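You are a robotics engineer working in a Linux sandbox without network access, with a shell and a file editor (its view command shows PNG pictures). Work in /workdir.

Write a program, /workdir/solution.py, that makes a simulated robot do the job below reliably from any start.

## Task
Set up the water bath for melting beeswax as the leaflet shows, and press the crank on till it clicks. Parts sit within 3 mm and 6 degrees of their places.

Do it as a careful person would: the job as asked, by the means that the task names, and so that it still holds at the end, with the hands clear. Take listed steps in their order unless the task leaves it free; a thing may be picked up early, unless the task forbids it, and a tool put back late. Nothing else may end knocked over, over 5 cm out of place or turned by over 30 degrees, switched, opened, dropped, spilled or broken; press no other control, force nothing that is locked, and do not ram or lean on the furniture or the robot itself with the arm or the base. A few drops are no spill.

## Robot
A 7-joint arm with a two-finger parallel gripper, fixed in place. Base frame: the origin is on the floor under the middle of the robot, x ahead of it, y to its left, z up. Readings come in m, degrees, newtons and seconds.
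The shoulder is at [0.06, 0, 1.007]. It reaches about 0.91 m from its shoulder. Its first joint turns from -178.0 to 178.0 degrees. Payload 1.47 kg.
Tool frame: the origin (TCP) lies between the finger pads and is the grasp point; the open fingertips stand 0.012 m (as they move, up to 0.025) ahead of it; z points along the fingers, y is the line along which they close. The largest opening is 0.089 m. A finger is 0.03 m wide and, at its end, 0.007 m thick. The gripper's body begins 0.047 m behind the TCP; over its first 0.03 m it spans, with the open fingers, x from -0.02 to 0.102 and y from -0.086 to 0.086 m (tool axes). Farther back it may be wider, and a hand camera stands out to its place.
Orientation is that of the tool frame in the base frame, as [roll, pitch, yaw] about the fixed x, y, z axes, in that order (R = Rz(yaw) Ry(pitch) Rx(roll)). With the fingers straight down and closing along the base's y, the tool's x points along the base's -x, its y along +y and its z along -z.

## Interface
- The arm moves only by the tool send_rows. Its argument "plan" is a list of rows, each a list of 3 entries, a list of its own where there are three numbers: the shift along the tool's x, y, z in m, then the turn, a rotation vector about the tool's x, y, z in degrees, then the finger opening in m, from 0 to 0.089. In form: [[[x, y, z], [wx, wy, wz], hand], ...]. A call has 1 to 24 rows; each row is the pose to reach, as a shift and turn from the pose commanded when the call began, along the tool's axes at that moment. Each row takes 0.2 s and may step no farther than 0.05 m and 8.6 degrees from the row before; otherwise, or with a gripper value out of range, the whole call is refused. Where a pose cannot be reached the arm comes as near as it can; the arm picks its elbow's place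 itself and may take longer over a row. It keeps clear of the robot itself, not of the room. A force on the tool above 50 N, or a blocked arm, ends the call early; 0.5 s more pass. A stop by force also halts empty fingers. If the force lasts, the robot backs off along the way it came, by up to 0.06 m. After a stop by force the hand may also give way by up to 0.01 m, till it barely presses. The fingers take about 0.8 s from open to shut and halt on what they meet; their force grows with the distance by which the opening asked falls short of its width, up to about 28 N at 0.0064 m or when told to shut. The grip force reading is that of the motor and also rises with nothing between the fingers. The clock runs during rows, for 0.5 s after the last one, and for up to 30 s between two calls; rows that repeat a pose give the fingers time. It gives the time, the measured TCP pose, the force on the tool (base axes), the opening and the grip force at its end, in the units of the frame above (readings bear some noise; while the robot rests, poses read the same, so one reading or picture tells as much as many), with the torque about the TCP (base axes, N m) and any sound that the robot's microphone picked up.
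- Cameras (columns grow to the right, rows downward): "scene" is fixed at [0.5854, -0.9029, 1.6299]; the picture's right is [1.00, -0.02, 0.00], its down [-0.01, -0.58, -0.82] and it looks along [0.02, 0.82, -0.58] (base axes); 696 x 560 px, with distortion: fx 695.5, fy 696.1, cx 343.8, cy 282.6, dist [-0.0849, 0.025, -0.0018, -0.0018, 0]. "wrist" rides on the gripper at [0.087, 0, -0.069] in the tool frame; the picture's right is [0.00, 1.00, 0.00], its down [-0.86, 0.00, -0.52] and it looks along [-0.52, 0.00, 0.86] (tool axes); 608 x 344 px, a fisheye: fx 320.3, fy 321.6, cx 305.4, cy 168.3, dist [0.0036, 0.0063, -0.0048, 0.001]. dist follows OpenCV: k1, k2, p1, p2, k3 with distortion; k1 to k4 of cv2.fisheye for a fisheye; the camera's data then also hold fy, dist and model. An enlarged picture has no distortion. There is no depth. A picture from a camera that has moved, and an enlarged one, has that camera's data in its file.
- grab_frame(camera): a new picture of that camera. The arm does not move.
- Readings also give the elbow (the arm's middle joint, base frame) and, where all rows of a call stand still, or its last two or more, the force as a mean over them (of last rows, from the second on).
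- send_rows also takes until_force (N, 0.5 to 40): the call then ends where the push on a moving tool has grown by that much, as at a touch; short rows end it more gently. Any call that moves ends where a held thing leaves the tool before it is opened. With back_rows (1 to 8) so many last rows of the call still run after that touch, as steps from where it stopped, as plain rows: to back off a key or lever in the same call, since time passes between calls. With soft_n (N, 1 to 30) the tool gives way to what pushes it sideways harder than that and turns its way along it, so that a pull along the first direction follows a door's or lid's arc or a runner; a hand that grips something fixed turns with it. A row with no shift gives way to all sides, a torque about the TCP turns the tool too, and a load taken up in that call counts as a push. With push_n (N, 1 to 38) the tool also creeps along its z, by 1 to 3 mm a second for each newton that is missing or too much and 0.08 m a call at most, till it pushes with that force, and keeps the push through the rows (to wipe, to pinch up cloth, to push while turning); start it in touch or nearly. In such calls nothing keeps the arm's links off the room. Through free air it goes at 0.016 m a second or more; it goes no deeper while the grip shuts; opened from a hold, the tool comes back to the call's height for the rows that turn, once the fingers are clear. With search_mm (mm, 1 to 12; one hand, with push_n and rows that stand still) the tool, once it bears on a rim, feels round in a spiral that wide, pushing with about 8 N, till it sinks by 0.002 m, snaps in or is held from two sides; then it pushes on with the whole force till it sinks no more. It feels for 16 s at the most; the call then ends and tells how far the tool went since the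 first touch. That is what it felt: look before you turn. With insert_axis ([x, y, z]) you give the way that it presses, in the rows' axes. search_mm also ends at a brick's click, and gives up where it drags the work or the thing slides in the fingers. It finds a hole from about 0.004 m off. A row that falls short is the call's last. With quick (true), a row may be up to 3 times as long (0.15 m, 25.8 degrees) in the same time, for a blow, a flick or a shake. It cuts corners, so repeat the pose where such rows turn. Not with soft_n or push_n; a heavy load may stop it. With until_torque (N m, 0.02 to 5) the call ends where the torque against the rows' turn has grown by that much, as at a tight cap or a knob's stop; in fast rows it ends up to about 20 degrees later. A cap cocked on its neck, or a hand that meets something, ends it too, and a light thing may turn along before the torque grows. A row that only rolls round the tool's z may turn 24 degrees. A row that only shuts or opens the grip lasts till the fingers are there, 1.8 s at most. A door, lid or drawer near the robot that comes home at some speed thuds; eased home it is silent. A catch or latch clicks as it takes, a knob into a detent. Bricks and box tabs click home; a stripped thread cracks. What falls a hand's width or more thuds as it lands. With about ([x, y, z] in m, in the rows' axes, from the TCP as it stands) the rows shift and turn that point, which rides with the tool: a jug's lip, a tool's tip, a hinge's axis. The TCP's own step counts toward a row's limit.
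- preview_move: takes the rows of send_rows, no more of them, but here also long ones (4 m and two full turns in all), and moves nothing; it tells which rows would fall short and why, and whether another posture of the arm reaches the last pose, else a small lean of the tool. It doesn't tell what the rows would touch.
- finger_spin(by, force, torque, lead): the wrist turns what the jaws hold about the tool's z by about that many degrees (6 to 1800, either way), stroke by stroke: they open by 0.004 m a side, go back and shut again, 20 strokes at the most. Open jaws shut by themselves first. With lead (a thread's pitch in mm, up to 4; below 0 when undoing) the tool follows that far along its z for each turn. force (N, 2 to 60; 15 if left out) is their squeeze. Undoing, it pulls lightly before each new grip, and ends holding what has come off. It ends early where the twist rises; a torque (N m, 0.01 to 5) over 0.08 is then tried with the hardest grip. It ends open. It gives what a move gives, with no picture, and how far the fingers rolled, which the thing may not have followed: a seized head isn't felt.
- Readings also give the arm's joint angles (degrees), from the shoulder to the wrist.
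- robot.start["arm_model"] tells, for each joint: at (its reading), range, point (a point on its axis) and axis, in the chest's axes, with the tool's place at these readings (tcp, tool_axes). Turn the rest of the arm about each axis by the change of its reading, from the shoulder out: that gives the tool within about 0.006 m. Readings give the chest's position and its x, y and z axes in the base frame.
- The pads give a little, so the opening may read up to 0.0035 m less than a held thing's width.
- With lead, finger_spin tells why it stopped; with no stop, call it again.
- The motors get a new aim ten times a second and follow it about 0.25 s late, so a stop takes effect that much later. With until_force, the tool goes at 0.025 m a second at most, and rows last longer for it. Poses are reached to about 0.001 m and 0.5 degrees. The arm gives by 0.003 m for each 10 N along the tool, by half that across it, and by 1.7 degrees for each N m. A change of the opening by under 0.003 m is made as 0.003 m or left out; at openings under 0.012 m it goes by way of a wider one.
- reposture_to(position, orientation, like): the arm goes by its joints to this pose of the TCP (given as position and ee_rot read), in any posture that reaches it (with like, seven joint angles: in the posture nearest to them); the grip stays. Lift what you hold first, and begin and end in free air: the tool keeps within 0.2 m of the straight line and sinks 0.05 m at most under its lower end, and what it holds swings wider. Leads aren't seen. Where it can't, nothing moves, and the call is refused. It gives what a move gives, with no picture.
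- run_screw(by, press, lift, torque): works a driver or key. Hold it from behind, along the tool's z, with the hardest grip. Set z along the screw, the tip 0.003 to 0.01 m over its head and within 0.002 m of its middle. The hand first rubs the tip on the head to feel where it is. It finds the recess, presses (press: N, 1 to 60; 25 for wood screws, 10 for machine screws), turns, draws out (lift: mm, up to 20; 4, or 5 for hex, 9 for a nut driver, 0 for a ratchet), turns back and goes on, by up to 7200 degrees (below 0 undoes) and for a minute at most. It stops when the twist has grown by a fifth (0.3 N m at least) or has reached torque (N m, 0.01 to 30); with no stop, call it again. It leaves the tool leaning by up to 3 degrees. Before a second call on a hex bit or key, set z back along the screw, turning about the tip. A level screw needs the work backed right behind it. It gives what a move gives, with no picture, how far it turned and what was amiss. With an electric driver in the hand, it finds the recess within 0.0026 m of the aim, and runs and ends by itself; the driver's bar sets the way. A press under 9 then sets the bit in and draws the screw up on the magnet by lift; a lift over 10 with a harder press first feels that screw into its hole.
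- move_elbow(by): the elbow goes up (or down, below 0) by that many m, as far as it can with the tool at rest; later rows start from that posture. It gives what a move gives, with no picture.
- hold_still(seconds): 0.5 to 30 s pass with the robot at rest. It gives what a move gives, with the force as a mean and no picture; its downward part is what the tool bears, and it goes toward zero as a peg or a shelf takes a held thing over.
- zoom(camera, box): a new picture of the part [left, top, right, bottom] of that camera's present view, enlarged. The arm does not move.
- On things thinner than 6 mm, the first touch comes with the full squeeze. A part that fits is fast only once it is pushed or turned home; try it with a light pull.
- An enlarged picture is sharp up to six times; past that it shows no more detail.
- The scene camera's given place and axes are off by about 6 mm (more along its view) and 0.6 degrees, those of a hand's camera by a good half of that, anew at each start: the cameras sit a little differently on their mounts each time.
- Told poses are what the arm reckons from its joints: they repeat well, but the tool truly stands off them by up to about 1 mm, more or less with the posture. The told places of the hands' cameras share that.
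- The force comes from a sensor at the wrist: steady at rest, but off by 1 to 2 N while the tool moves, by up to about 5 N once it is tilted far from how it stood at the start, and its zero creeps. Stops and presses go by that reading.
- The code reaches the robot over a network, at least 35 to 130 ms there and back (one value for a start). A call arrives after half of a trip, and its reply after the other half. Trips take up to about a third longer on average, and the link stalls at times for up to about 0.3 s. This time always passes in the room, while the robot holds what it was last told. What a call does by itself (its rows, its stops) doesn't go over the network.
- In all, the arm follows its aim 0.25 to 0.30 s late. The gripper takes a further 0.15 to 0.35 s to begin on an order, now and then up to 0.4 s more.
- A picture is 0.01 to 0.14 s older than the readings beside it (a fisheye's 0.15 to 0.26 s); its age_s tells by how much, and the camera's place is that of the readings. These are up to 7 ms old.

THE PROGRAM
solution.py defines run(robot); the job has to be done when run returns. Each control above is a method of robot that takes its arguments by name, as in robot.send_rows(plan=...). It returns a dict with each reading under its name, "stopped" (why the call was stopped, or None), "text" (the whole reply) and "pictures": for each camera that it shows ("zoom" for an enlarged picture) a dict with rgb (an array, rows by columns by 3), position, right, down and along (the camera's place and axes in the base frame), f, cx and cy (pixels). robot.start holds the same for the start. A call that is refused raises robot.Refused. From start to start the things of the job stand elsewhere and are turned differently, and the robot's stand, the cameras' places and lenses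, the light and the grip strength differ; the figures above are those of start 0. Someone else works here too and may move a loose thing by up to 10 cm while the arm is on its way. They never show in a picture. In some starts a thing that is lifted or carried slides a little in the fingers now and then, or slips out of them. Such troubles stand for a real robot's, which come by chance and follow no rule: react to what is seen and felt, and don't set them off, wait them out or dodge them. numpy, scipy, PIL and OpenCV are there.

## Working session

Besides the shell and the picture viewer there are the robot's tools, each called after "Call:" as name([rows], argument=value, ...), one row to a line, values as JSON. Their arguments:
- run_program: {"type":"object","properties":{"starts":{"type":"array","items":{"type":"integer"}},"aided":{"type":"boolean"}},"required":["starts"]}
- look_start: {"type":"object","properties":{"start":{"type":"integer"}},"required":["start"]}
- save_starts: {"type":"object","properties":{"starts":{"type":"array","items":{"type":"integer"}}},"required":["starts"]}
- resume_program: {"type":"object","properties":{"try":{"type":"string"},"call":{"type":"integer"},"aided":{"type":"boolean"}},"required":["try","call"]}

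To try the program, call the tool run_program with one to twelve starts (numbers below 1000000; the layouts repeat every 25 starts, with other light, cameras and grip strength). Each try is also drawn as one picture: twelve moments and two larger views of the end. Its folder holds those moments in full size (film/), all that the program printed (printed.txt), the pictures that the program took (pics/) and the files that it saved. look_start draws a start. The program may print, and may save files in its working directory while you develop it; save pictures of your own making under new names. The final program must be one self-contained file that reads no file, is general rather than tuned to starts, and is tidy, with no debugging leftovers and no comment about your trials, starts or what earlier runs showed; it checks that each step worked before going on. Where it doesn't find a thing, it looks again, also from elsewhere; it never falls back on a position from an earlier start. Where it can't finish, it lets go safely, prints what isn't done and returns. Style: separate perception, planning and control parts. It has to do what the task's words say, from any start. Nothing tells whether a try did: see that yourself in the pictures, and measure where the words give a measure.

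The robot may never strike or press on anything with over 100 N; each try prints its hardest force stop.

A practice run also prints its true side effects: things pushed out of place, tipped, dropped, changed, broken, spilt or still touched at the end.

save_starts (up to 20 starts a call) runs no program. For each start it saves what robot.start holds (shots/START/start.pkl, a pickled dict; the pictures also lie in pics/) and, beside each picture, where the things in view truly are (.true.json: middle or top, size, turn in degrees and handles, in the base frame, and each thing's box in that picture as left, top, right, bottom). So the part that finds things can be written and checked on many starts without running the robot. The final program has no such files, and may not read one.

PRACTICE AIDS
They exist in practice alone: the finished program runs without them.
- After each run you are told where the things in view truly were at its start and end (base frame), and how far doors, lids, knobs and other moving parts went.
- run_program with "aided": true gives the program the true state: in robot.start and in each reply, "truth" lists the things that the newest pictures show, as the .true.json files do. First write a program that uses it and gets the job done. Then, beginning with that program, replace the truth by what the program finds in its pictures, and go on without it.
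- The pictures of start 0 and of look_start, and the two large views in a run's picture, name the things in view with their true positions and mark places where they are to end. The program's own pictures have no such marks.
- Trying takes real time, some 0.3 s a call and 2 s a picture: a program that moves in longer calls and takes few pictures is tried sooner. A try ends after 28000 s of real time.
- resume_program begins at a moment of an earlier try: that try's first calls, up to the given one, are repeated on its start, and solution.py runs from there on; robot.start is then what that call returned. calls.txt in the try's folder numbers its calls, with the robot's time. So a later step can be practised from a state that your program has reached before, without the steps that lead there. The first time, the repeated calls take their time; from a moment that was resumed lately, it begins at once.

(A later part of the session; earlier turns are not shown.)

```bash
cd /workdir && cat src/e_scan.py src/f_world.py
```

```text
# ======================================================================
# Perception: searching pictures for a thing whose pose is unknown
# ======================================================================

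# How well a pixel fits a colour, from its brightness, redness and yellowness as against the board's.
COLOURS = {
    "red": lambda light, red, yellow: ramp(red, 0.2, 0.45),
    "blue": lambda light, red, yellow: ramp(-yellow, 0.15, 0.35),
    "yellow": lambda light, red, yellow: ramp(yellow, 0.08, 0.2) * ramp(-red, -0.25, -0.15),
    "white": lambda light, red, yellow: ramp(light, -0.25, 0.0) * ramp(-yellow, 0.02, 0.06),
    "dark": lambda light, red, yellow: ramp(-light, 0.25, 0.5) * ramp(-abs(red + 0.03), -0.2, -0.1),
    "wood": lambda light, red, yellow: ramp(red, 0.04, 0.12) * ramp(yellow, 0.0, 0.08),
    "plain": lambda light, red, yellow: ramp(-yellow, -0.06, 0.05) * ramp(yellow, -0.35, -0.22) * ramp(-red, -0.2, -0.1),
}


class Survey:
    """A view made ready for rating many poses at once; what is known already is blanked out."""

    def __init__(self, view, known):
        self.view, self.eye = view, view.pose[:3, 3]
        self.projection = (np.array([[view.focus, 0, view.middle[0]], [0, view.focus, view.middle[1]], [0, 0, 1]])
                           @ inverse(view.pose)[:3]).astype(np.float32)
        self.depth = np.zeros(view.rgb.shape[:2], np.float32)
        self.depth[3:-3, 3:-3] = np.inf
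        self.unexplained = np.ones(view.rgb.shape[:2], np.uint8)
        for body in [*known, *view.hand]:
            self._blank(body)
        for pixel, depth in zip(*view.project(view.links)):
            if depth > 0.05:
                cv2.circle(self.depth, pixel.astype(int).tolist(), int(LINK_SHADOW * view.focus / depth), 0, -1)
        self._edges, self._colours = {}, {}

    def _blank(self, body):
        """Notes from what depth on the body hides things, and strikes out its own edges."""
        view, pose = self.view, body.placed(self.view.tool)
        for solid in body.shape.solids if not body.shape.clear else ():
            pixels, depth = view.project(carry(pose, solid.corners))
            if (depth > 0.02).sum() > 2:
                cover = np.full_like(self.depth, np.inf)
                outline = cv2.convexHull(pixels[depth > 0.02].clip(-9999, 9999).astype(np.int32))
                cv2.fillConvexPoly(cover, outline, float(depth.max()))
                self.depth = np.minimum(self.depth, cover)
        rows = body.shape.contours(carry(inverse(pose), self.eye))
        rows = rows[~body.shape.hides(rows[:, :3], carry(inverse(pose), self.eye), 0.0002)]
        half = 0.005 if body.shape.radius > 0.2 else 0.002
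        ends, depth = view.project(carry(pose, rows[:, None, :3] + rows[:, None, 3:6] * [[-half], [half]]))
        cv2.polylines(self.unexplained, list(np.rint(ends[depth.min(1) > 0.02]).astype(np.int32)), False, 0, 5)

    def edges(self, halvings):
        """For each direction, how strong an edge runs that way near each cell of a coarser grid."""
        if halvings not in self._edges:
            maps = self.view.oriented_edges() * self.unexplained
            for _ in range(halvings):
                maps = maps[:, :maps.shape[1] // 2 * 2, :maps.shape[2] // 2 * 2]
                maps = np.maximum(maps[:, ::2], maps[:, 1::2])
                maps = np.maximum(maps[:, :, ::2], maps[:, :, 1::2])
            maps = np.stack([cv2.blur(cv2.dilate(m.astype(np.float32), None), (3, 3)) for m in maps])
            self._edges[halvings] = (maps - 0.5 * np.roll(maps, DIRECTIONS // 2, 0)).clip(0, None) / 255
        return self._edges[halvings]

    def colour(self, name):
        if name not in self._colours:
            channels = np.moveaxis(self.view.level(1)[0] - self.view.camera.beige, -1, 0)
            self._colours[name] = cv2.blur(cv2.dilate(COLOURS[name](*channels).astype(np.float32), None), (3, 3))
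        return self._colours[name]

    def _cells(self, points):
        """Rows and columns of points in homogeneous picture coordinates (along axis 1), and which are in sight."""
        depth = np.maximum(points[:, 2], 1e-3)
        row, column = ((points[:, i] / depth + 0.5).clip(0, self.view.size[i] - 1).astype(np.int32) for i in (1, 0))
        return row, column, depth < self.depth[row, column]

    def sees(self, middles, radius):
        """Which of the balls reach into the picture."""
        column, row, depth = self.projection[:, :3] @ middles.T + self.projection[:, 3:]
        (width, height), rim = self.view.size, 0.7 * radius * self.view.focus
        return (depth > 0.05) & (column > -rim) & (row > -rim) & (column < width * depth + rim) & (row < height * depth + rim)

    def colour_evidence(self, shape, poses):
        """For each pose, the summed fit of the colour spots and how many of them are in sight."""
        matrices = (self.projection @ poses).reshape(-1, 4)
        fit, count = np.zeros((2, len(poses)))
        for name, spots in shape.spots.items():
            spots = np.c_[spots, np.ones(len(spots))].astype(np.float32)
            row, column, free = self._cells((matrices @ spots.T).reshape(len(poses), 3, -1))
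            if name in shape.facing:
                free &= ((poses[:, :3, :3] @ shape.facing[name]) * (self.eye - poses[:, :3, 3])).sum(1)[:, None] > 0
            fit += (self.colour(name)[row >> 1, column >> 1] * free).sum(1)
            count += free.sum(1)
        return fit, count

    def edge_evidence(self, shape, poses, tolerance, stride):
        """For each pose, the summed edge strength under the contour points and how many of them are in sight."""
        matrices = self.projection @ poses
        halvings = int(np.clip(np.rint(np.log2(tolerance * self.view.focus / abs(matrices[:, 2, 3].mean()) / 1.5)), 0, 5))
        towards = np.einsum("nij,ni->nj", poses[:, :3, :3], self.eye - poses[:, :3, 3]) - shape.centre
        codes, which = np.unique(np.rint(unit(towards) * 4 + 4).astype(int) @ [81, 9, 1], return_inverse=True)
        sketches = np.stack([shape.sketch((code // 81 - 4, code // 9 % 9 - 4, code % 9 - 4)) for code in codes])
        rows = np.ascontiguousarray(np.swapaxes(sketches[:, ::stride, :6], 1, 2), np.float32)[which]
        points, along = matrices[..., :3] @ rows[:, :3] + matrices[..., 3:], matrices[..., :3] @ rows[:, 3:]
        tangent = along[:, :2] * points[:, 2:] - points[:, :2] * along[:, 2:]
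        direction = np.rint(np.arctan2(tangent[:, 1], tangent[:, 0]) * (DIRECTIONS / np.pi)).astype(np.int32)
        (row, column, free), maps = self._cells(points), self.edges(halvings)
        strength = maps[direction % DIRECTIONS, np.minimum(row >> halvings, maps.shape[1] - 1),
                        np.minimum(column >> halvings, maps.shape[2] - 1)]
        return (strength * free).sum(1) * stride, free.sum(1) * stride


def rate_poses(shape, poses, surveys, tolerance, stride=1):
    """How well each pose fits the pictures, from 0 to 1: first by colour and then, where that fits, by edges."""
    if len(poses) > 10000:
        return np.concatenate([rate_poses(shape, batch, surveys, tolerance, stride)
                               for batch in np.array_split(poses, len(poses) // 5000)])
    poses = poses.astype(np.float32)
    middles = poses[:, :3, :3] @ shape.centre + poses[:, :3, 3]
    sights = [(survey, np.flatnonzero(survey.sees(middles, shape.radius))) for survey in surveys]
    colour, edges = np.zeros((2, 2, len(poses)))
    for survey, seen in sights:
        if len(seen):
            colour[:, seen] += survey.colour_evidence(shape, poses[seen])
    colour = colour[0] / (colour[1] + 0.5)
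    for survey, seen in sights:
        seen = seen[colour[seen] > 0.2]
        if len(seen):
            edges[:, seen] += survey.edge_evidence(shape, poses[seen], tolerance, stride)
    return edges[0] / (edges[1] + 30) * (0.5 + 0.5 * colour)


def distinct(shape, poses, ratings, count, apart):
    """Indices of the best poses that differ from one another by more than a turn about the shape's own axis."""
    marks = carry(poses, np.array([Z * shape.low[2], Z * shape.high[2], shape.centre, *shape.spots.get("dark", [])[:1]]))
    chosen, ratings = [], ratings.copy()
    while len(chosen) < count and ratings.max() > 0:
        chosen.append(ratings.argmax())
        ratings[np.linalg.norm(marks - marks[chosen[-1]], axis=2).max(1) < apart] = 0
    return chosen


def polish(shape, pose, surveys, spread, tolerances):
    """Random local search from a coarse pose; returns the best pose and its rating."""
    random, seeds = np.random.default_rng(0), pose[None]
    for tolerance in tolerances:
        poses = seeds[random.integers(len(seeds), size=400)]
        twists = random.normal(size=(400, 6)) * spread * tolerance / tolerances[0]
        twists[0] = 0
        middles = carry(poses, shape.centre[None])[:, 0] + twists[:, :3]
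        poses[:, :3, :3] = rotation(twists[:, 3:]) @ poses[:, :3, :3]
        poses[:, :3, 3] = middles - poses[:, :3, :3] @ shape.centre
        ratings = rate_poses(shape, poses, surveys, tolerance)
        seeds = poses[np.argsort(-ratings)[:6]]
    return seeds[0], ratings.max()


def resting(shape, turn, places):
    """Poses of a shape that lies, turned so, with its middle over each of the places."""
    return frames(turn, places - turn @ shape.centre * [1, 1, 0] - Z * (shape.corners @ turn[2]).min())


class Relief:
    """How high the table and the things on it stand, as a map."""

    CELL, CELLS = 0.004, 400

    def __init__(self, middle, ground, bodies):
        self.corner = middle[:2] - self.CELL * self.CELLS / 2
        cells = np.moveaxis(np.indices((self.CELLS, self.CELLS)), 0, -1).reshape(-1, 2)
        self.heights = ground(np.c_[self.corner + self.CELL * cells, np.zeros(len(cells))])[:, 2].astype(np.float32)
        for body in bodies:
            skin = carry(body.pose, body.shape.skin(0.7 * self.CELL))
            np.maximum.at(self.heights, self._index(skin[:, :2] - self.corner), skin[:, 2])

    def _index(self, offsets):
        return np.rint(offsets / self.CELL).astype(np.int32) @ np.array([self.CELLS, 1], np.int32)

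    def lay(self, shape, turns, places, slack=np.inf):
        """The poses of a shape that is turned in these ways and let down over the places, where it is held up all round.

        slack (m) is by how much a support may be too low or too far in."""
        spacing = max(self.CELL, shape.radius / 8)
        skin, rim = shape.skin(spacing), np.ones((int(spacing / self.CELL),) * 2)
        heights = cv2.dilate(self.heights.reshape(self.CELLS, -1), rim).ravel()
        sides, cells = about(Z, np.arange(0, 360, 45)[:, None])[:, :2, 0], self._index(places[:, :2] - self.corner)
        poses = []
        for turn in turns:
            points = ((skin - shape.mass_centre) @ turn.T).astype(np.float32)
            points = points[points[:, 2].argsort()]
            points = points[np.unique(np.rint(points[:, :2] / spacing) @ [1000, 1], return_index=True)[1]]
            lifts = heights.take(cells[:, None] + self._index(points[:, :2]), mode="clip") - points[:, 2]
            lift = lifts.max(1, keepdims=True)
            firm = ((lifts > lift - slack) @ (points[:, :2] @ sides.T > -slack).astype(np.float32)).all(1)
            poses.append(frames(turn, np.c_[places[firm, :2], lift[firm]] - turn @ shape.mass_centre).astype("f4"))
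        return np.concatenate(poses)


def scan(shape, poses, surveys, step, spread, count=14):
    """The likeliest of many coarse poses, polished and with their ratings."""
    poses = poses[np.argsort(-rate_poses(shape, poses, surveys, step, 3))[:max(500, len(poses) // 30)]]
    poses = poses[distinct(shape, poses, rate_poses(shape, poses, surveys, 0.8 * step), count, 2 * step)]
    if not len(poses):
        return []
    tolerances = step * np.array([0.8, 0.6, 0.45, 0.3, 0.22])
    poses = frames(rotation(rotation_vector(poses[:, :3, :3])), poses[:, :3, 3])
    poses, ratings = map(np.array, zip(*[polish(shape, pose, surveys, spread, tolerances) for pose in poses]))
    best = distinct(shape, poses, ratings * (ratings > 0.65 * ratings.max()), 5, 0.006)
    return list(zip(poses[best], ratings[best]))


TABLE_HEIGHT = 0.74


def find_board(view):
    """The board, or None: the oblong that is yellower inside than outside all along its rim."""
    rim = rectangle(330, 160, 10, spacing=45.0)
    outward = 0.016 * np.cross(rim[:, 3:6], Z)
    places = np.array([(x, y, TABLE_HEIGHT) for x in np.arange(0.1, 0.95, 0.012) for y in np.arange(-0.8, 0.8, 0.012)
                       if 0.35 < np.hypot(x, y) < 0.95], np.float32)
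    yellow, best = np.ascontiguousarray(view.level(1)[0][..., 2]), (0.0, None)
    for turn in (about(Z, degrees) for degrees in range(0, 180, 3)):
        inner, outer = (sample(yellow, view.project(places[:, None] + (rim[:, :3] + shift) @ turn.T)[0] / 2)
                        for shift in (-outward, outward))
        alike = np.abs(inner - np.median(inner, axis=1, keepdims=True)) < 0.05
        shares = (ramp(inner - outer, 0.015, 0.05) * alike).mean(1)
        if shares.max() > best[0]:
            best = shares.max(), frame(turn, places[shares.argmax()])
    share, pose = best
    if share < 0.3:
        return None
    if pose[:3, 1] @ pose[:3, 3] < 0:
        pose = pose @ frame(about(Z, 180))
    board = Body("board", SHAPES["board"], pose)
    hunt(board, [view], [], doubt(0.008, 0.2, 1.5, 0.003))
    return board


def board_colour(board, views):
    """The board's colour as the camera of these views sees it."""
    spots = carry(board.pose, np.array(grid_of(range(-300, 301, 20), range(-140, 141, 20), 10)) * MM)
    pixels = [(view, view.project(spots)[0]) for view in views]
    return np.median(np.vstack([sample(view.level(1)[0], at / 2)[view.inside(at)] for view, at in pixels]), axis=0)
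# ======================================================================
# Perception: what stands where
# ======================================================================

BOARD_THICKNESS = 0.01
FIXTURES = ["board", "leaflet"]
SEATED = (0.0028, 5.0)  # how far (m, degrees) a part may be off its place

# The directions of a thing that usually point down while it lies on the board, where that isn't its foot.
RESTS = collections.defaultdict(lambda: [-Z], crank=[(0.09, 1, 0), (0.09, -1, 0), -Z], thermometer=[X, (1, 0, -0.3)])

# Turned so, a thing shows nearly the same edges.
LOOK_ALIKES = {"cover": frame(about(Z, 180)), "beaker": frame(about(X, 180), 0.085 * Z)}

# The least share of a thing's contours that has to lie on edges of the pictures.
LEAST_AGREEMENT = collections.defaultdict(lambda: 0.48, beaker=0.3, holder=0.4, pan=0.45, tealight=0.42)

# How a held part may be off in the tool's axes: as it was gripped, and after a slide between the pads.
GRIP_DOUBT = np.r_[0.0012, 0.0005, 0.001, np.radians([1.0, 2.0, 1.5])]
SLIDE_DOUBT = np.r_[0.005, 0.001, 0.005, np.radians([2.0, 8.0, 3.0])]


def rest_turns(name, downs, degrees):
    """Orientations of a thing that rests in one of the given ways, turned about the vertical in steps."""
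    turns = []
    for down in unit(downs):
        tip = about(X, 180) if down[2] > 0.999 else turn_onto(down, -Z)
        period = SYMMETRY[name] if abs(down[2]) > 0.999 else 360
        turns += [about(Z, yaw) @ tip for yaw in np.arange(0, max(period, 1), degrees)]
    return turns


def all_downs(name, degrees):
    """Directions all round a thing, about so far apart, of which no two are alike."""
    downs = []
    for slope in np.linspace(0, 180, int(180 / degrees) + 1):
        count = max(1, round(SYMMETRY[name] * np.sin(np.radians(slope)) / degrees))
        downs += [about(Z, SYMMETRY[name] * index / count) @ about(Y, slope) @ Z for index in range(count)]
    return downs


def align_camera(camera, body, views, spread):
    """Corrects a camera's mount so that its views show a known body where it is."""
    seen = body.moved(body.pose, body.held)
    hunt(seen, views, [], spread, rounds=3)
    view = views[0]
    error = inverse(view.told) @ body.placed(view.tool) @ inverse(seen.placed(view.tool)) @ view.pose
    camera.error = np.r_[error[:3, 3], rotation_vector(error[:3, :3])]


def alike(name, pose, like):
    """Of the poses in which a thing looks the same, the one that is turned least from another."""
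    if not SYMMETRY[name]:
        return unspun(pose, like)
    return min(spun(pose, np.arange(0, 360, SYMMETRY[name])), key=lambda turned_pose: pose_gap(turned_pose, like)[1])


class World:
    """The things on the table as far as they have been found, and which of them make up the bath so far."""

    def __init__(self):
        self.bodies, self.table, self.installed = {}, TABLE_HEIGHT, ["stand"]

    def __getitem__(self, name):
        return self.bodies[name]

    def add(self, body):
        self.bodies[body.name] = body

    def standing(self, without=()):
        return [body for body in self.bodies.values() if not body.held and body.name not in without]

    def others(self, name):
        return [body for body in self.bodies.values() if body.name != name]

    @contextlib.contextmanager
    def supposing(self, body):
        """For a while, takes the body as being there."""
        before = self.bodies.get(body.name)
        self.add(body)
        try:
            yield body
        finally:
            del self.bodies[body.name]
            if before is not None:
                self.add(before)

    def fenced(self):
        """For a while, takes as full all the room over the board that things not yet found may fill."""
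        return self.supposing(Body("fence", FENCE_SHAPE, self["board"].pose))

    @property
    def load(self):
        return next((body for body in self.bodies.values() if body.held), None)

    @property
    def landmark(self):
        """The topmost large part of the bath, by which the whole of it is tracked."""
        return [name for name in ("stand", "pan", "cover") if name in self.installed][-1]

    def update(self, body):
        """Takes over a thing's new pose; the bath goes along with its landmark."""
        if body.name == self.landmark:
            old = self[body.name].pose
            change = levelled(alike(body.name, body.pose, old)) @ inverse(levelled(old))
            for name in self.installed:
                self[name].pose = change @ self[name].pose
        self.add(body)

    def seat(self, name):
        """Where a part belongs; as the leaflet has it, whatever can turn lines up with the cover."""
        seat, parent = SEATS[name], self[SEATS[name].parent]
        lines_up_with = self["cover"] if seat.parent in ("beaker", "paddle") else parent
        origin = carry(parent.pose, np.array([seat.x, 0, seat.z]) * MM)
        return frame(levelled(lines_up_with.pose)[:3, :3], origin)

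    def goals(self, name):
        return spun(self.seat(name), SEATS[name].turns or range(0, 360, 15))

    def nearest_goal(self, name, pose):
        if not SYMMETRY[name]:
            return unspun(self.seat(name), pose)
        return min(self.goals(name), key=lambda goal: pose_gap(goal, pose)[1])

    def misfit(self, name):
        """By how much (m, degrees) a part is off its place."""
        body = self[name]
        goal = body.moved(self.nearest_goal(name, body.pose))
        return float(np.linalg.norm(body.centre - goal.centre)), pose_gap(body.pose, goal.pose)[1]

    def is_seated(self, name):
        """Whether a part sits at its place; the crank may stand a little high, and turned any way."""
        if name == "crank":
            offset = (self[name].pose - self.seat(name))[:3, 3]
            return np.linalg.norm(offset[:2]) < 0.004 and abs(offset[2]) < 0.009 and tilt(self[name].pose) < 10
        distance, angle = self.misfit(name)
        return distance < SEATED[0] and angle < SEATED[1]

    def ground(self, points):
        """The points dropped onto the board or the table."""
        local = carry(inverse(self["board"].pose), points)
        on_board = (np.abs(local[:, :2]) < self["board"].shape.high[:2]).all(1)
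        return np.c_[points[:, :2], self.table + BOARD_THICKNESS * on_board]

    def stands_level(self, body):
        return not body.held and tilt(body.pose) < 5 and abs(body.pose[2, 3] - self.table - BOARD_THICKNESS) < 0.003

    def places(self, step, near=None, radius=0.0):
        """A grid of places on and round the board, or near a point."""
        if near is None:
            grid = np.stack(np.meshgrid(np.arange(-0.44, 0.44, step), np.arange(-0.22, 0.2, step), [0.0]), -1)
            return self.ground(carry(self["board"].pose, grid.reshape(-1, 3)))
        grid = np.stack(np.meshgrid(*[np.arange(-radius, radius, step)] * 2, [0.0]), -1).reshape(-1, 3)
        return self.ground(near + grid[np.linalg.norm(grid, axis=1) < radius])

    def gap(self, body):
        """The distance from a body to whatever is nearest; below zero where they overlap."""
        return clearance(body.pose[None], body.shape.probe, self.standing([body.name]), self.table)[0]

    def spread(self, body, shift):
        """The doubt about a standing body's pose, given that about its place."""
        turn = np.degrees(shift / body.shape.radius)
        if self.stands_level(body) or body.name in ("pan", "cover") and body.name in self.installed:
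            return doubt(shift, 0.1, turn, 0.0004)
        return doubt(shift, turn, lift=0.7 * shift)

    def fit(self, body, views, spread):
        """A copy of the body drawn onto the pictures' edges from within the spread, and its agreement."""
        fitted, scene = body.moved(body.pose, body.held), self.others(body.name)
        hunt(fitted, views, scene, spread)
        share = settle(fitted, views, scene, spread)
        return fitted.moved(alike(body.name, fitted.pose, body.pose), body.held), share

    def track(self, name, views):
        """Looks for a thing close to where it is thought to be; returns whether it is there."""
        body = self[name]
        spreads = ([GRIP_DOUBT, SLIDE_DOUBT, 2 * SLIDE_DOUBT] if body.held
                   else [self.spread(body, 0.0012), self.spread(body, 0.005)])
        fits = [self.fit(body, views, spread) for spread in spreads]
        body, share = fits[np.argmax([share - 0.04 * index for index, (_, share) in enumerate(fits)])]
        if not self.is_credible(body, share):
            return False
        self.update(body)
        return True

    def is_credible(self, body, share):
        """Whether a fit agrees well enough with the pictures and, unless the hand holds the thing, rests on something."""
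        is_loose = not body.held and body.name not in self.installed
        return share > LEAST_AGREEMENT[body.name] and not (is_loose and abs(self.gap(body)) > 0.0045)

    def seems_moved(self, name, views):
        """Whether the views show a thing's place without the thing."""
        body, scene = self[name], self.others(name)
        views = [view for view in views if share_in_sight(body, view, scene) > 0.5]
        if not views:
            return False
        return settle(body.moved(body.pose), views, scene, self.spread(body, 0.001)) < LEAST_AGREEMENT[name]

    def match_load(self, names, views):
        """Fits the held part and the named things together, so that they are right as against each other."""
        free = [(self.load, GRIP_DOUBT)] + [(self[name], self.spread(self[name], 0.0007)) for name in names]
        before = [body.pose for body, _ in free]
        adjust(free, [], views, list(self.bodies.values()), [], FINE_BLURS)
        for (body, _), pose in zip(free, before):
            body.pose = alike(body.name, body.pose, pose)

    def guesses(self, name, places, degrees):
        """Sets of poses that a thing may be in: at rest as usual, on its way into its seat, and heaped on anything."""
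        shape, middle = SHAPES[name], self["board"].centre
        yield Relief(middle, self.ground, []).lay(shape, rest_turns(name, RESTS[name], degrees), places)
        if name in SEATS and SEATS[name].parent in set(self.installed) & set(self.bodies):
            shifts = [spot for z in np.arange(0, SEATS[name].depth + 6, 4) for spot in grid_of((-4, 0, 4), (-4, 0, 4), z)]
            seats = spun(self.seat(name), np.arange(0, max(SYMMETRY[name], 1), degrees))
            yield np.concatenate([shifted(seats, shift) for shift in np.array(shifts) * MM])
        if name in SEATS:
            turns = rest_turns(name, all_downs(name, max(degrees, 12)), max(degrees, 12))
            relief = Relief(middle, self.ground, self.standing([name, *FIXTURES]))
            yield relief.lay(shape, turns, places, 0.002 + 0.08 * shape.radius)

    def find(self, name, views, near=None, radius=0.0, thorough=False):
        """Searches the views for a thing that isn't in the hand; returns its body or None.

        Unusual poses are tried only by a thorough search, and only till one fits beyond doubt."""
        shape, surveys = SHAPES[name], [Survey(view, self.others(name)) for view in views]
        step = float(np.clip(shape.radius / 6, 0.005, 0.009))
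        degrees, found = min(15.0, np.degrees(1.3 * step / shape.radius)), []
        for index, poses in enumerate(self.guesses(name, self.places(step, near, radius), degrees)):
            lean = 7.0 if shape.radius < 0.05 else 5.0 if index else 1.0
            for pose, rating in scan(shape, poses, surveys, step, doubt(0.5 * step, lean, 0.5 * degrees, 0.003)):
                for guess in [pose, pose @ LOOK_ALIKES[name]] if name in LOOK_ALIKES else [pose]:
                    body, share = self.fit(Body(name, shape, guess), views, doubt(0.0015, 0.5 * lean, 0.15 * degrees))
                    share -= 0.06 * (min(angle_between(down, -body.pose[2, :3]) for down in RESTS[name]) > 20)
                    if self.is_credible(body, share):
                        found.append((share + 0.3 * rating, share, body))
            if not thorough or any(share > LEAST_AGREEMENT[name] + 0.2 for _, share, _ in found):
                break
        return max(found, key=lambda item: item[0])[2] if found else None

    def find_bath(self, views):
        """Searches the views for the stand near its last place and moves the bath there; returns whether it is found."""
        rest = copy.copy(self)
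        rest.bodies = {name: body for name, body in self.bodies.items() if name not in self.installed}
        stand, old = rest.find("stand", views, self["stand"].centre, 0.13), self["stand"].pose
        if stand is None:
            return False
        self.set_down(stand)
        for name in self.installed:
            self[name].pose = alike("stand", stand.pose, old) @ inverse(old) @ self[name].pose
        return self.track(self.landmark, views)

    def set_down(self, body):
        """Stands a body that is all but level exactly on the board."""
        if self.stands_level(body):
            top = [[*body.centre[:2], self.table + BOARD_THICKNESS]]
            body.pose = resting(body.shape, levelled(body.pose)[:3, :3], np.array(top))[0]

    def calibrate(self, eyes, views):
        """Works out both cameras' true mounts from views of the fingers and the board."""
        board = self["board"]
        wrist, scene = ([view for view in views if view.camera is camera] for camera in (eyes.wrist, eyes.scene))
        align_camera(eyes.wrist, hand_body(wrist[0].opening), wrist, doubt(0.004, 0.02))
        hunt(board, wrist, [], doubt(0.012, 0.02, 1.0, 0.005), rounds=3)
        align_camera(eyes.scene, board, scene, doubt(0.012, 0.4, 1.0, 0.008))
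        self.refine(eyes, views, ["board"], [0.002, 0.0015, 0.001, 0.001])
        self.level_board(board.centre[2] + BOARD_THICKNESS / 2)
        eyes.wrist.beige, eyes.scene.beige = board_colour(board, wrist), board_colour(board, scene)

    def refine(self, eyes, views, names, blurs):
        """Adjusts the cameras and the named things together."""
        free = [(self[name], doubt(0.005, 0.1 if name == "board" else 2, 1)) for name in names if name in self.bodies]
        hand = hand_body(next(view.opening for view in views if view.camera is eyes.wrist))
        adjust(free, [hand], views, self.standing(), [eyes.wrist, eyes.scene], blurs)

    def level_board(self, top):
        """Lays the board flat with its top at that height; the leaflet stands behind it."""
        board = self["board"]
        self.table = top - BOARD_THICKNESS
        board.pose = levelled(frame(board.pose[:3, :3], [*board.centre[:2], self.table]))
        self.add(Body("leaflet", SHAPES["leaflet"], board.pose @ frame(origin=0.1945 * Y)))
```

```bash
cd /workdir && cat src/g_plan.py src/h_grasp.py src/i_arm.py
```

```text
# ======================================================================
# Planning: reach, room and routes
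# ======================================================================

class Kinematics:
    """The arm with its elbow straight up, kept well inside its joints' ranges."""

    LOW = np.radians([-170, -100, 0, 39, -125, -5, -166])
    HIGH = np.radians([170, 110, 0, 172, 125, 168, 166])

    def __init__(self, start):
        model, chest = start["arm_model"], frame(np.transpose(start["chest axes"]), start["chest position"])
        self.points, self.axes = carry(chest, model["point"]), unit(model["axis"] @ chest[:3, :3].T)
        self.tool = chest @ frame(rotation(rotation_vector(np.transpose(model["tool_axes"]))), model["tcp"])
        self.given, self.shoulder = np.radians(model["at"]), self.points[1]

    def forward(self, angles):
        """Tool poses, joint axes and points on these axes, for rows of joint angles."""
        turn, shift = np.tile(np.eye(3), (len(angles), 1, 1)), np.zeros((len(angles), 3))
        axes, points = [], []
        for axis, point, change in zip(self.axes, self.points, (angles - self.given).T):
            axes.append(turn @ axis)
            points.append(turn @ point + shift)
            turn = turn @ rotation(change[:, None] * axis)
            shift = points[-1] - turn @ point
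        return frames(turn, shift) @ self.tool, np.stack(axes, 1), np.stack(points, 1)

    def solve(self, tools):
        """Joint angles for a stack of tool poses, and which of the poses they reach."""
        offset = tools[:, :3, 3] - 0.2 * tools[:, :3, 2] - self.shoulder
        outward = unit(offset * [1, 1, 0])
        swing = np.arctan2(outward[:, 1], outward[:, 0])
        roll = np.arctan2((tools[:, :3, 1] * outward).sum(1), (tools[:, :3, 0] * outward).sum(1))
        angles = np.tile(np.radians([0.0, 10, 0, 95, 0, 65, 0]), (len(tools), 1))
        angles[:, 0], angles[:, 6] = swing, -roll
        todo, reached = np.arange(len(tools)), np.zeros(len(tools), bool)
        for _ in range(20):
            poses, axes, points = self.forward(angles[todo])
            miss = np.c_[tools[todo, :3, 3] - poses[:, :3, 3],
                         0.25 * rotation_vector(tools[todo, :3, :3] @ np.swapaxes(poses[:, :3, :3], 1, 2))]
            reached[todo] = np.linalg.norm(miss, axis=1) < 0.0007
            rates = np.concatenate([np.cross(axes, poses[:, None, :3, 3] - points), 0.25 * axes], 2)
            rates[:, 2] = 0
            step = (rates @ np.linalg.solve(np.swapaxes(rates, 1, 2) @ rates + 1e-4 * np.eye(6), miss[..., None]))[..., 0]
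            step /= np.maximum(1, np.abs(step).max(1, keepdims=True) / 0.5)
            angles[todo] = (angles[todo] + step).clip(self.LOW, self.HIGH)
            todo = todo[~reached[todo]]
            if not len(todo):
                break
        return angles, reached

    def strain(self, tools):
        """How awkward each pose is for the arm; infinite where it is out of reach."""
        angles, reached = self.solve(tools)
        elbow, twist, bend, roll = np.degrees(angles[:, 3:]).T
        strain = (ramp(-elbow, -62, -39) ** 2 + ramp(abs(twist), 30, 125) ** 2 + ramp(-bend, -35, 5) ** 2
                  + 0.15 * ramp(abs(roll), 0, 166) + 0.6 * ramp(abs(roll), 135, 166))
        return np.where(reached, strain, np.inf)

    def links(self, angles):
        """Middles of spheres that fill the arm from the shoulder to the hand."""
        tools, _, points = self.forward(angles)
        knots = [points[:, 1], points[:, 3], points[:, 4], carry(tools, [[0, 0, -0.25]])[:, 0], points[:, 6]]
        return np.stack([a + (b - a) * share for a, b, count in zip(knots, knots[1:], (5, 7, 1, 2))
                         for share in np.arange(1, count + 1) / count], 1)


@functools.lru_cache(maxsize=None)
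def hand_probe(opening, spacing=0.004):
    """Points on the hand's skin, each with the extra room that it should keep."""
    fingers = finger_shape(opening).skin(spacing)
    rest = np.vstack([palm_shape(opening).skin(2.5 * spacing), CAMERA_SHAPE.skin(2.5 * spacing)])
    return np.vstack([np.c_[fingers, np.zeros(len(fingers))], np.c_[rest, np.full(len(rest), 0.004)]])


def probe_for(opening, load=None):
    probe = hand_probe(round(opening, 3))
    if load is None:
        return probe
    return np.vstack([probe, np.c_[carry(load.pose, load.shape.probe[:, :3]), load.shape.probe[:, 3]]])


def clearance(tools, probe, bodies, table, reach=0.03):
    """For each tool pose, the least room between the probe and the table or a body, capped at reach."""
    points = carry(tools.astype(np.float32), probe[:, :3].astype(np.float32)).reshape(-1, 3)
    room, (x, y, z) = points[:, 2] - table, np.ascontiguousarray(points.T)
    for body in bodies:
        corners = carry(body.pose, body.shape.corners)
        low, high = corners.min(0) - reach, corners.max(0) + reach
        near = np.flatnonzero((z < high[2]) & (x > low[0]) & (x < high[0]) & (y > low[1]) & (y < high[1]))
        if len(near):
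            room[near] = np.minimum(room[near], body.shape.distance(carry(inverse(body.pose), points[near]), reach))
    return (np.minimum(room, reach).reshape(len(tools), -1) - probe[:, 3]).min(1)


class Router:
    """Finds ways for the hand between the things on the table."""

    MARGIN = 0.02

    def __init__(self, kinematics, world):
        self.kinematics, self.world = kinematics, world

    def room(self, tools, probe, without=()):
        return clearance(tools, probe, self.world.standing(without), self.world.table)

    def arm_is_clear(self, tools):
        """Whether the arm reaches each pose with its links off the things."""
        angles, reached = self.kinematics.solve(tools)
        links = self.kinematics.links(angles)
        room = clearance(frames(np.eye(3), links.reshape(-1, 3)), np.zeros((1, 4)), self.world.standing(),
                         self.world.table, 0.1)
        return reached & (room.reshape(len(tools), -1).min(1) > LINK_RADIUS + 0.01)

    def route(self, start, goal, probe):
        """A free path between two poses that rises no higher than it has to, or None."""
        ends = np.array([start, goal])
        room_at_ends = self.room(ends, probe)
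        for pull in (0.0, 0.04, 0.08, 0.13, 0.19):
            path = self._sweep(start, goal, pull)
            length = np.r_[0, np.cumsum(step_lengths(path, 1.0, 500.0))]
            need = np.minimum(self.MARGIN, np.minimum(room_at_ends[0] + 0.4 * length,
                                                      room_at_ends[1] + 0.4 * (length[-1] - length)) - 0.001)
            path = self._lifted(path, length, need, probe)
            if path is not None:
                path = np.concatenate([[start], straight_path(start, path[0]), path[1:], straight_path(path[-1], goal)])
                if self.arm_is_clear(path[2:]).all() and self.room(path, probe).min() >= need.min() - 0.001:
                    return path
        return None

    def _sweep(self, start, goal, pull):
        """Draws in towards the shoulder, crosses while turning the way that the last joint allows, and goes out."""
        first, last = (shifted(pose, pull * unit((self.kinematics.shoulder - pose[:3, 3]) * [1, 1, 0]))
                       for pose in (start, goal))
        change = np.degrees(np.diff(self.kinematics.solve(np.array([first, last]))[0], axis=0)[0])
        spin = change[0] - change[6]
        spin += wrap(heading(last[:3, 1]) - heading(first[:3, 1]) - spin)
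        lean = rotation_vector(first[:3, :3].T @ about(Z, -spin) @ last[:3, :3])
        count = int(max(np.linalg.norm(last[:3, 3] - first[:3, 3]) / 0.02, abs(spin) / 7, np.linalg.norm(lean) / 0.1)) + 1
        shares = np.arange(1, count + 1)[:, None] / count
        crossing = frames(about(Z, spin * shares) @ first[:3, :3] @ rotation(lean * shares),
                          first[:3, 3] + (last[:3, 3] - first[:3, 3]) * shares)
        if not pull:
            return np.concatenate([[start], crossing])
        return np.concatenate([[start], straight_path(start, first), crossing, straight_path(last, goal)])

    def _lifted(self, path, length, need, probe):
        """The path raised wherever it lacks room, or None if that doesn't help."""
        lifts, tight = np.zeros(len(path)), np.arange(len(path))
        for _ in range(16):
            tight = tight[self.room(shifted(path[tight], lifts[tight, None] * Z), probe) < need[tight]]
            if not len(tight):
                apart = (np.abs(length[:, None] - length) - 0.03).clip(0, None)
                return shifted(path, (lifts - 1.2 * apart).max(1)[:, None] * Z)
            lifts[tight] += 0.015
        return None

    def viewpoint(self, target, distance, look, roll, opening=OPEN):
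        """A tool pose from which the wrist camera sees the target about along `look`.

        roll is the wished angle (degrees) of the camera round the hand, from the side away from the shoulder."""
        aims = [about(Z, azimuth) @ about(Y, 180 - tilt) @ about(Z, spin)
                for tilt in (4, 15, 26, 37, 48, 59) for azimuth in range(0, 360, 20) for spin in range(0, 360, 20)]
        aims = np.array(aims)
        tools = frames(aims @ about(X, -8), target - distance * aims[:, :, 2]) @ inverse(WRIST_CAMERA)
        outward = heading(target - self.kinematics.shoulder)
        rolls = wrap(np.degrees(np.arctan2(tools[:, 1, 0], tools[:, 0, 0])) - outward)
        cost = np.arccos((aims[:, :, 2] @ unit(look)).clip(-1, 1)) * 4 + np.abs(rolls - roll) / 60
        cost += 5 * ramp(tools[:, 2, 2], -0.8, -0.3)
        cost += self.kinematics.strain(tools)
        for index in np.argsort(cost)[:np.isfinite(cost).sum()]:
            tool = tools[index:index + 1]
            if self.room(tool, probe_for(opening))[0] > self.MARGIN and self.arm_is_clear(tool)[0]:
                return tool[0]
        return None
# ======================================================================
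# Planning: how to take a part and how to put it down
# ======================================================================

APPROACH = 0.05     # the hand comes in and leaves along its fingers by this much
LIFT = 0.025        # a part is lifted, and waits over its place, this far clear
LEAST_ROOM = 0.0012
MOST_LEAN = 78.0
AWKWARD = 6.0       # the cost from which on a transfer is worth avoiding


class Transfer(collections.namedtuple("Transfer", "pose hold grip rise goal cost")):
    """pose: the part as it lies; grip: the tool in the part's frame; rise: how far it is lifted; goal: where it goes."""

    @property
    def width(self):
        return self.hold.width * MM


# Poses that a part may go to, what speaks against each, and how deep it goes in there.
Target = collections.namedtuple("Target", "goals costs depth")


def opening_round(width):
    return min(OPEN, width + 0.012)


def opening_to_release(width):
    return min(OPEN, max(width + 0.008, 0.014))


@functools.lru_cache(maxsize=None)
def grips_of(hold, flips):
    """Tool poses in the part's frame that pinch it at the hold, and what speaks against each."""
    contact = np.linspace((hold.x, hold.y, hold.low), (hold.x, hold.y, hold.high), 21) * MM
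    tip, grips, costs = fingertip(hold.width * MM), [], []
    for flip, lean in itertools.product(flips, np.arange(-150, 151, 7.5)):
        turn = about(Z, hold.azimuth + 90 + flip) @ about(Y, 180 + lean)
        for depth, side in itertools.product((1, 2.5, 4, 5.5, 7, 10, 14), (-10, -5, 0, 5, 10) if abs(lean) > 20 else (0,)):
            grip = frame(turn, contact[10] - turn @ (side * MM, 0, tip - depth * MM))
            across, _, along = carry(inverse(grip), contact).T
            bite = np.minimum(0.015 - np.abs(across), np.minimum(tip - along, along - tip + 0.038))
            length = (bite > 0.001).mean() * (hold.high - hold.low)
            if length > 6 and bite.max() > 0.003:
                grips.append(grip)
                costs.append(hold.cost + 1.5 * (1 - min(length, 18) / 18) + 1.5 * ramp(-bite.max(), -0.007, -0.003)
                             + 20 * abs(across[bite > 0.001].mean()))
    return np.array(grips), np.array(costs)


def lean_of(tools):
    return 180 - tilt(tools)


def lean_cost(tools):
    return np.where(lean_of(tools) < MOST_LEAN, 0.7 * (lean_of(tools) / 45) ** 2, np.inf)


class Planner:
    """Chooses grips that work both where a part lies and where it is to go; shuns those of plans that failed."""

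    def __init__(self, kinematics, world):
        self.kinematics, self.world, self.router = kinematics, world, Router(kinematics, world)
        self.failed = []

    def outward(self, points):
        return unit((points - self.kinematics.shoulder) * [1, 1, 0])

    def seat_target(self, name):
        """A part's place in the bath. The thermometer needs its socket within reach and the crank out of its way."""
        goals = self.world.goals(name)
        costs = np.zeros(len(goals))
        if name == "cover":
            costs = 6 * ramp(goals[:, :3, 0] @ self.outward(goals[0, :3, 3]), -0.1, 0.6)
        if name == "crank":
            costs = np.array([{0: 1.5, 180: 0.5}.get(turn, 0.0) for turn in SEATS[name].turns])
        return Target(goals, costs, SEATS[name].depth * MM)

    def parking_target(self, name, down):
        """Free poses on the board, turned every way, for a part that rests with the given direction down."""
        shape, board = SHAPES[name], self.world["board"]
        spots = carry(board.pose, np.array(grid_of(range(-280, 281, 28), range(-120, 121, 24), 10)) * MM)
        obstacles, skin = self.world.standing([name, "board"]), shape.skin(max(0.004, shape.radius / 8))
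        reach = np.linalg.norm((spots - self.kinematics.shoulder)[:, :2], axis=1)
        goals, costs = [], []
        for yaw in range(0, 360, 30):
            poses = resting(shape, about(Z, yaw) @ rest_turns(name, [down], 360)[0], spots)
            rim = (board.shape.high[:2] - np.abs(carry(inverse(board.pose) @ poses, skin)[..., :2])).min((1, 2))
            room = clearance(poses, np.c_[skin, np.zeros(len(skin))], obstacles, -np.inf, 0.09)
            cost = np.where(np.minimum(rim, room) > 0.012,
                            3 * np.abs(reach - 0.57) + 15 * (0.09 - room) + ramp(-rim, -0.05, -0.01), np.inf)
            best = distinct(shape, poses, 1 / (1 + cost), 2, 0.08)
            goals.extend(poses[best])
            costs.extend(cost[best])
        return Target(np.reshape(goals, (-1, 4, 4)), np.array(costs), 0.0)

    def return_target(self, plan, name):
        """Free poses on the board for a part that rests in one of its usual ways or, failing that, as it lay."""
        targets = [self.parking_target(name, down) for down in RESTS[name] + [-plan.pose[2, :3]]]
        goals = np.concatenate([target.goals for target in targets])
        costs = np.concatenate([target.costs + 3 * (target is targets[-1]) for target in targets])
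        if not SYMMETRY[name]:
            return Target(np.concatenate([spun(goal, range(0, 360, 30)) for goal in goals]), np.repeat(costs, 12), 0.0)
        return Target(goals, costs, 0.0)

    def next_move(self, name):
        """The transfer that takes a part to its place or, where that is better, to a stopover; and which it is."""
        body, target = self.world[name], self.seat_target(name)
        direct = self.transfer(body, target)
        if direct is not None and direct.cost < AWKWARD:
            return direct, True
        detour = self.stopover(body, target, direct.cost + 1.5 if direct else np.inf)
        return detour or direct, detour is None

    def crank_turn(self, degrees):
        """A grip on the crank's hub and the tool's path that turn it by that much, or by a part of it; or None."""
        crank = self.world["crank"]
        for share in (1.0, 0.5, 0.25):
            arc = spun(levelled(crank.pose), np.linspace(0, share * degrees, 25))
            plan = self.transfer(crank, Target(arc[-1:], 0.0, 0.0), HUB_HOLDS, limit=AWKWARD - 2 * share)
            if plan is not None and self.router.arm_is_clear(arc @ plan.grip).all():
                rolls = self.kinematics.solve(arc @ plan.grip)[0][:, 6]
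                if np.abs(np.diff(rolls)).max() < 1:
                    return plan
        return None

    def crank_press(self):
        """The pose at which the shut fingertips touch the top of the crank's hub, or None."""
        crank = self.world["crank"]
        turns = np.array([about(Z, azimuth) @ about(Y, 180 + lean)
                          for azimuth in range(0, 360, 30) for lean in range(-40, 41, 10)])
        corners = finger_shape(0.0).corners @ np.swapaxes(turns, 1, 2)
        lowest = corners[..., 2:] < corners[..., 2:].min(1, keepdims=True) + 1e-4
        tools = frames(turns, carry(crank.pose, HUB_TOP * Z) - (corners * lowest).sum(1) / lowest.sum(1))
        costs = self._costs(shifted(tools, 0.005 * Z), LIFT, [(0.0, ())])
        return tools[costs.argmin()] if np.isfinite(costs.min()) else None

    def stopover(self, body, target, limit=np.inf):
        """A transfer to a place on the board from which the part can go on to the target, or None."""
        best = None
        for down in RESTS[body.name]:
            parking = self.parking_target(body.name, down)
            if self.transfer(body, parking, limit=limit) is None:
                continue
            for goal, cost in zip(parking.goals, parking.costs):
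                with self.world.supposing(body.moved(goal)) as parked:
                    onward = self.transfer(parked, target, limit=limit - cost - 1)
                first = onward and self.transfer(body, Target(goal[None], cost + onward.cost, 0.0), limit=limit)
                if first:
                    best, limit = first, first.cost - 0.3
        return best

    def transfer(self, body, target, holds=None, limit=np.inf):
        """The best way, costing less than the limit, to move the body to the target; or None."""
        name, is_round, best = body.name, not SYMMETRY[body.name], None
        poses = spun(body.pose, heading(body.pose[2, :2]) + np.arange(0, 360, 15)) if is_round else body.pose[None]
        rise = self._rise(body)
        for hold in (holds or HOLDS[name]) if len(target.goals) else ():
            (grips, costs), width = grips_of(hold, (0,) if is_round else (0, 180)), hold.width * MM
            for plan in self.failed:
                costs = costs + (plan.hold is hold) * ramp((grips[:, :3, :3] * plan.grip[:3, :3]).sum((1, 2)), 2.9, 3.0)
            least = (costs + lean_cost(poses @ grips[:, None]).min(1)
                     + (lean_cost(target.goals @ grips[:, None]) + target.costs).min(1))
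            order = np.argsort(least)
            for batch in np.array_split(order, len(order) * max(len(poses), 8) // 600 + 1):
                batch = batch[least[batch] < limit]
                picks = costs[batch, None] + self._costs(poses @ grips[batch, None], rise,
                                                         [(opening_round(width), ()), (width, [name])])
                useful = picks.min(1, initial=np.inf) < limit
                batch, picks = batch[useful], picks[useful]
                places = target.costs + self._place_costs(name, target.goals @ grips[batch, None], width, target.depth)
                for _ in range(12 * bool(len(batch))):
                    index = (picks.min(1) + places.min(1)).argmin()
                    pick, place = picks[index].argmin(), places[index].argmin()
                    plan = Transfer(poses[pick], hold, grips[batch[index]], rise, target.goals[place],
                                    picks[index, pick] + places[index, place])
                    if plan.cost >= limit:
                        break
                    if not self.can_take(name, plan):
                        picks[index, pick] = np.inf
                    elif not self.can_leave(name, plan.goal @ plan.grip, width, target.depth):
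                        places[index, place] = np.inf
                    else:
                        best, limit = plan, plan.cost - 0.05
        return best

    def best_goal(self, load, width, target):
        """The best of the target's goals for a part that is in the hand already, or None."""
        tools = target.goals @ inverse(load.pose)
        costs = target.costs + self._place_costs(load.name, tools, width, target.depth)
        for index in np.argsort(costs)[:np.isfinite(costs).sum()]:
            if self.can_leave(load.name, tools[index], width, target.depth):
                return target.goals[index]
        return None

    def _rise(self, body):
        """How far a part has to be lifted to come clear of what it sits in."""
        heights = np.arange(LIFT, 0.13, 0.01)
        bath = [self.world[name] for name in self.world.installed if name != body.name]
        room = clearance(shifted(np.tile(body.pose, (len(heights), 1, 1)), heights[:, None] * Z),
                         body.shape.probe, bath, -np.inf)
        return heights[np.argmax(room >= min(0.012, room.max()))]

    def _place_costs(self, name, tools, width, depth):
        return self._costs(tools, depth + LIFT, [(opening_to_release(width), [name]), (width, [name])])

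    def _costs(self, tools, rise, hands):
        """What speaks against each of an array of tool poses: lean, strain and lack of room for the given hands."""
        flat = tools.reshape(-1, 4, 4)
        costs, room = lean_cost(flat), np.full(len(flat), np.inf)
        for height in (rise, 0.0):
            live = np.flatnonzero(np.isfinite(costs))
            if len(live):
                costs[live] += 0.6 * self.kinematics.strain(shifted(flat[live], height * Z))
        for opening, without in hands:
            live = np.flatnonzero(np.isfinite(costs) & (room > LEAST_ROOM))
            for batch in np.array_split(live, len(live) // 500 + 1) if len(live) else ():
                probe = hand_probe(round(opening, 3), 0.009)
                room[batch] = np.minimum(room[batch], self.router.room(flat[batch], probe, without))
        costs += np.where(room > LEAST_ROOM, 2.0 * ramp(-room, -0.005, -LEAST_ROOM) ** 2, np.inf)
        return costs.reshape(tools.shape[:-2])

    def _is_free(self, start, end, opening, without, room):
        path = np.concatenate([[start], straight_path(start, end, 0.01)])
        return (self.router.room(path, probe_for(opening), without).min() > room - 0.0005
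                and self.router.arm_is_clear(path[[0, -1]]).all())

    def can_take(self, name, plan, room=LEAST_ROOM):
        tool = plan.pose @ plan.grip
        return (self._is_free(backed(tool, APPROACH), tool, opening_round(plan.width), (), room)
                and self._is_free(tool, shifted(tool, plan.rise * Z), plan.width, [name], room))

    def can_leave(self, name, tool, width, depth, room=LEAST_ROOM):
        """Whether the hand can lower a part to that pose, let go of it and draw back."""
        return (self._is_free(shifted(tool, (depth + LIFT) * Z), tool, width, [name], room)
                and self._is_free(tool, backed(tool, APPROACH), opening_to_release(width), [name], room))
# ======================================================================
# Control: moving the arm and taking pictures
# ======================================================================

OVER_LOOSE_THINGS, HIGH_UP = 0.15, 0.28     # heights over the table


class Trouble(Exception):
    """A step went wrong; it may be tried again."""


class Arm:
    """Moves the tool along poses in the base frame; keeps the newest readings and the pose that it aims at."""

    def __init__(self, robot):
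        self.robot, self.reading, self.opening, self.clicks = robot, robot.start, OPEN, 0
        self.aim = self.tool

    @property
    def tool(self):
        turn = Rotation.from_euler("xyz", self.reading["ee_rot"], degrees=True).as_matrix()
        return frame(turn, self.reading["position"])

    @property
    def width(self):
        return self.reading["gripper_width"]

    @property
    def force(self):
        return np.array(self.reading["ft_force"])

    @property
    def elbow_swing(self):
        """Degrees by which the upper arm is rolled out of the posture that the plans assume."""
        return abs(self.reading["joint angles"][2])

    def _call(self, control, **arguments):
        try:
            self.reading = getattr(self.robot, control)(**arguments)
        except self.robot.Refused as refusal:
            raise Trouble(f"the robot refused a move: {refusal}") from refusal
        sounds = self.reading["text"].partition("heard:")[2].partition("\n")[0]
        self.clicks += "snap" in sounds or "click" in sounds

    def send(self, poses, **options):
        """One call of rows; returns whether it ran to its end."""
        steps = inverse(self.aim) @ np.asarray(poses)
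        turns = np.degrees(rotation_vector(steps[:, :3, :3]))
        plan = [[shift.tolist(), turn.tolist(), float(self.opening)] for shift, turn in zip(steps[:, :3, 3], turns)]
        self._call("send_rows", plan=plan, **options)
        done = not self.reading["stopped"] and "out of reach" not in self.reading["text"]
        self.aim = poses[-1] if done else self.tool
        return done

    def follow(self, path, step=0.035, degrees=7.5, **options):
        """Goes along the path; returns whether its end was reached."""
        poses = paced(np.array([self.aim, *path]), step, degrees)
        return all(self.send(chunk, **options) for chunk in np.array_split(poses, -(-len(poses) // 24)))

    def set_opening(self, opening):
        self.opening = opening
        self.send([self.aim] * 2)

    def rest(self, seconds=0.6):
        """Waits in free air, where the measured pose tells what the arm truly aims at."""
        self._call("hold_still", seconds=seconds)
        self.aim = between(self.aim, self.tool, 0.6)

    def raise_elbow(self):
        self._call("move_elbow", by=0.3)

    def reposture(self, tool, angles):
        orientation = Rotation.from_matrix(tool[:3, :3]).as_euler("xyz", degrees=True)
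        self._call("reposture_to", position=tool[:3, 3].tolist(), orientation=orientation.tolist(),
                   like=np.degrees(angles).tolist())
        self.aim = self.tool


class Eyes:
    """Takes enlarged pictures of places in the base frame."""

    def __init__(self, arm, kinematics):
        self.arm, self.kinematics, pictures = arm, kinematics, arm.robot.start["pictures"]
        self.wrist = Camera("wrist", pictures["wrist"], doubt(0.004, 0.4), doubt(0.0003, 0.03))
        self.scene = Camera("scene", pictures["scene"], doubt(0.008, 0.7), doubt(0.001, 0.01))
        self.scene_pose = camera_pose(pictures["scene"])

    def look(self, camera, centre=None, radius=0.0):
        """A view of the ball round the centre, or of all that the camera sees; None if it is out of sight."""
        box = np.r_[0, 0, camera.size]
        if centre is not None:
            pose = twisted(self.arm.tool @ WRIST_CAMERA if camera is self.wrist else self.scene_pose, camera.error)
            local = carry(inverse(pose), centre)
            rim = camera.pixels(local + radius * np.array([X, -X, Y, -Y]))
            box = np.r_[rim.min(0), rim.max(0)].clip(0, np.tile(camera.size, 2))
            if local[2] < 0.03 or (box[2:] - box[:2]).min() < 16:
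                return None
        picture = self.arm.robot.zoom(camera=camera.name, box=[int(edge) for edge in box])["pictures"]["zoom"]
        links = self._links()
        return View(picture, camera, self.arm.tool, self.arm.width, links if camera is self.scene else links[:0])

    def share_blocked(self, centre, radius):
        """How much of a level square round the centre the arm hides from the scene camera."""
        points = centre + radius * np.array(grid_of(*[np.linspace(-1, 1, 12)] * 2, 0))
        hand = [hand_body(self.arm.width), CAMERA_BODY]
        return hidden_by(hand, self._links(), self.arm.tool, self.scene_pose[:3, 3], points).mean()

    def _links(self):
        return self.kinematics.links(np.radians([self.arm.reading["joint angles"]]))[0]
```

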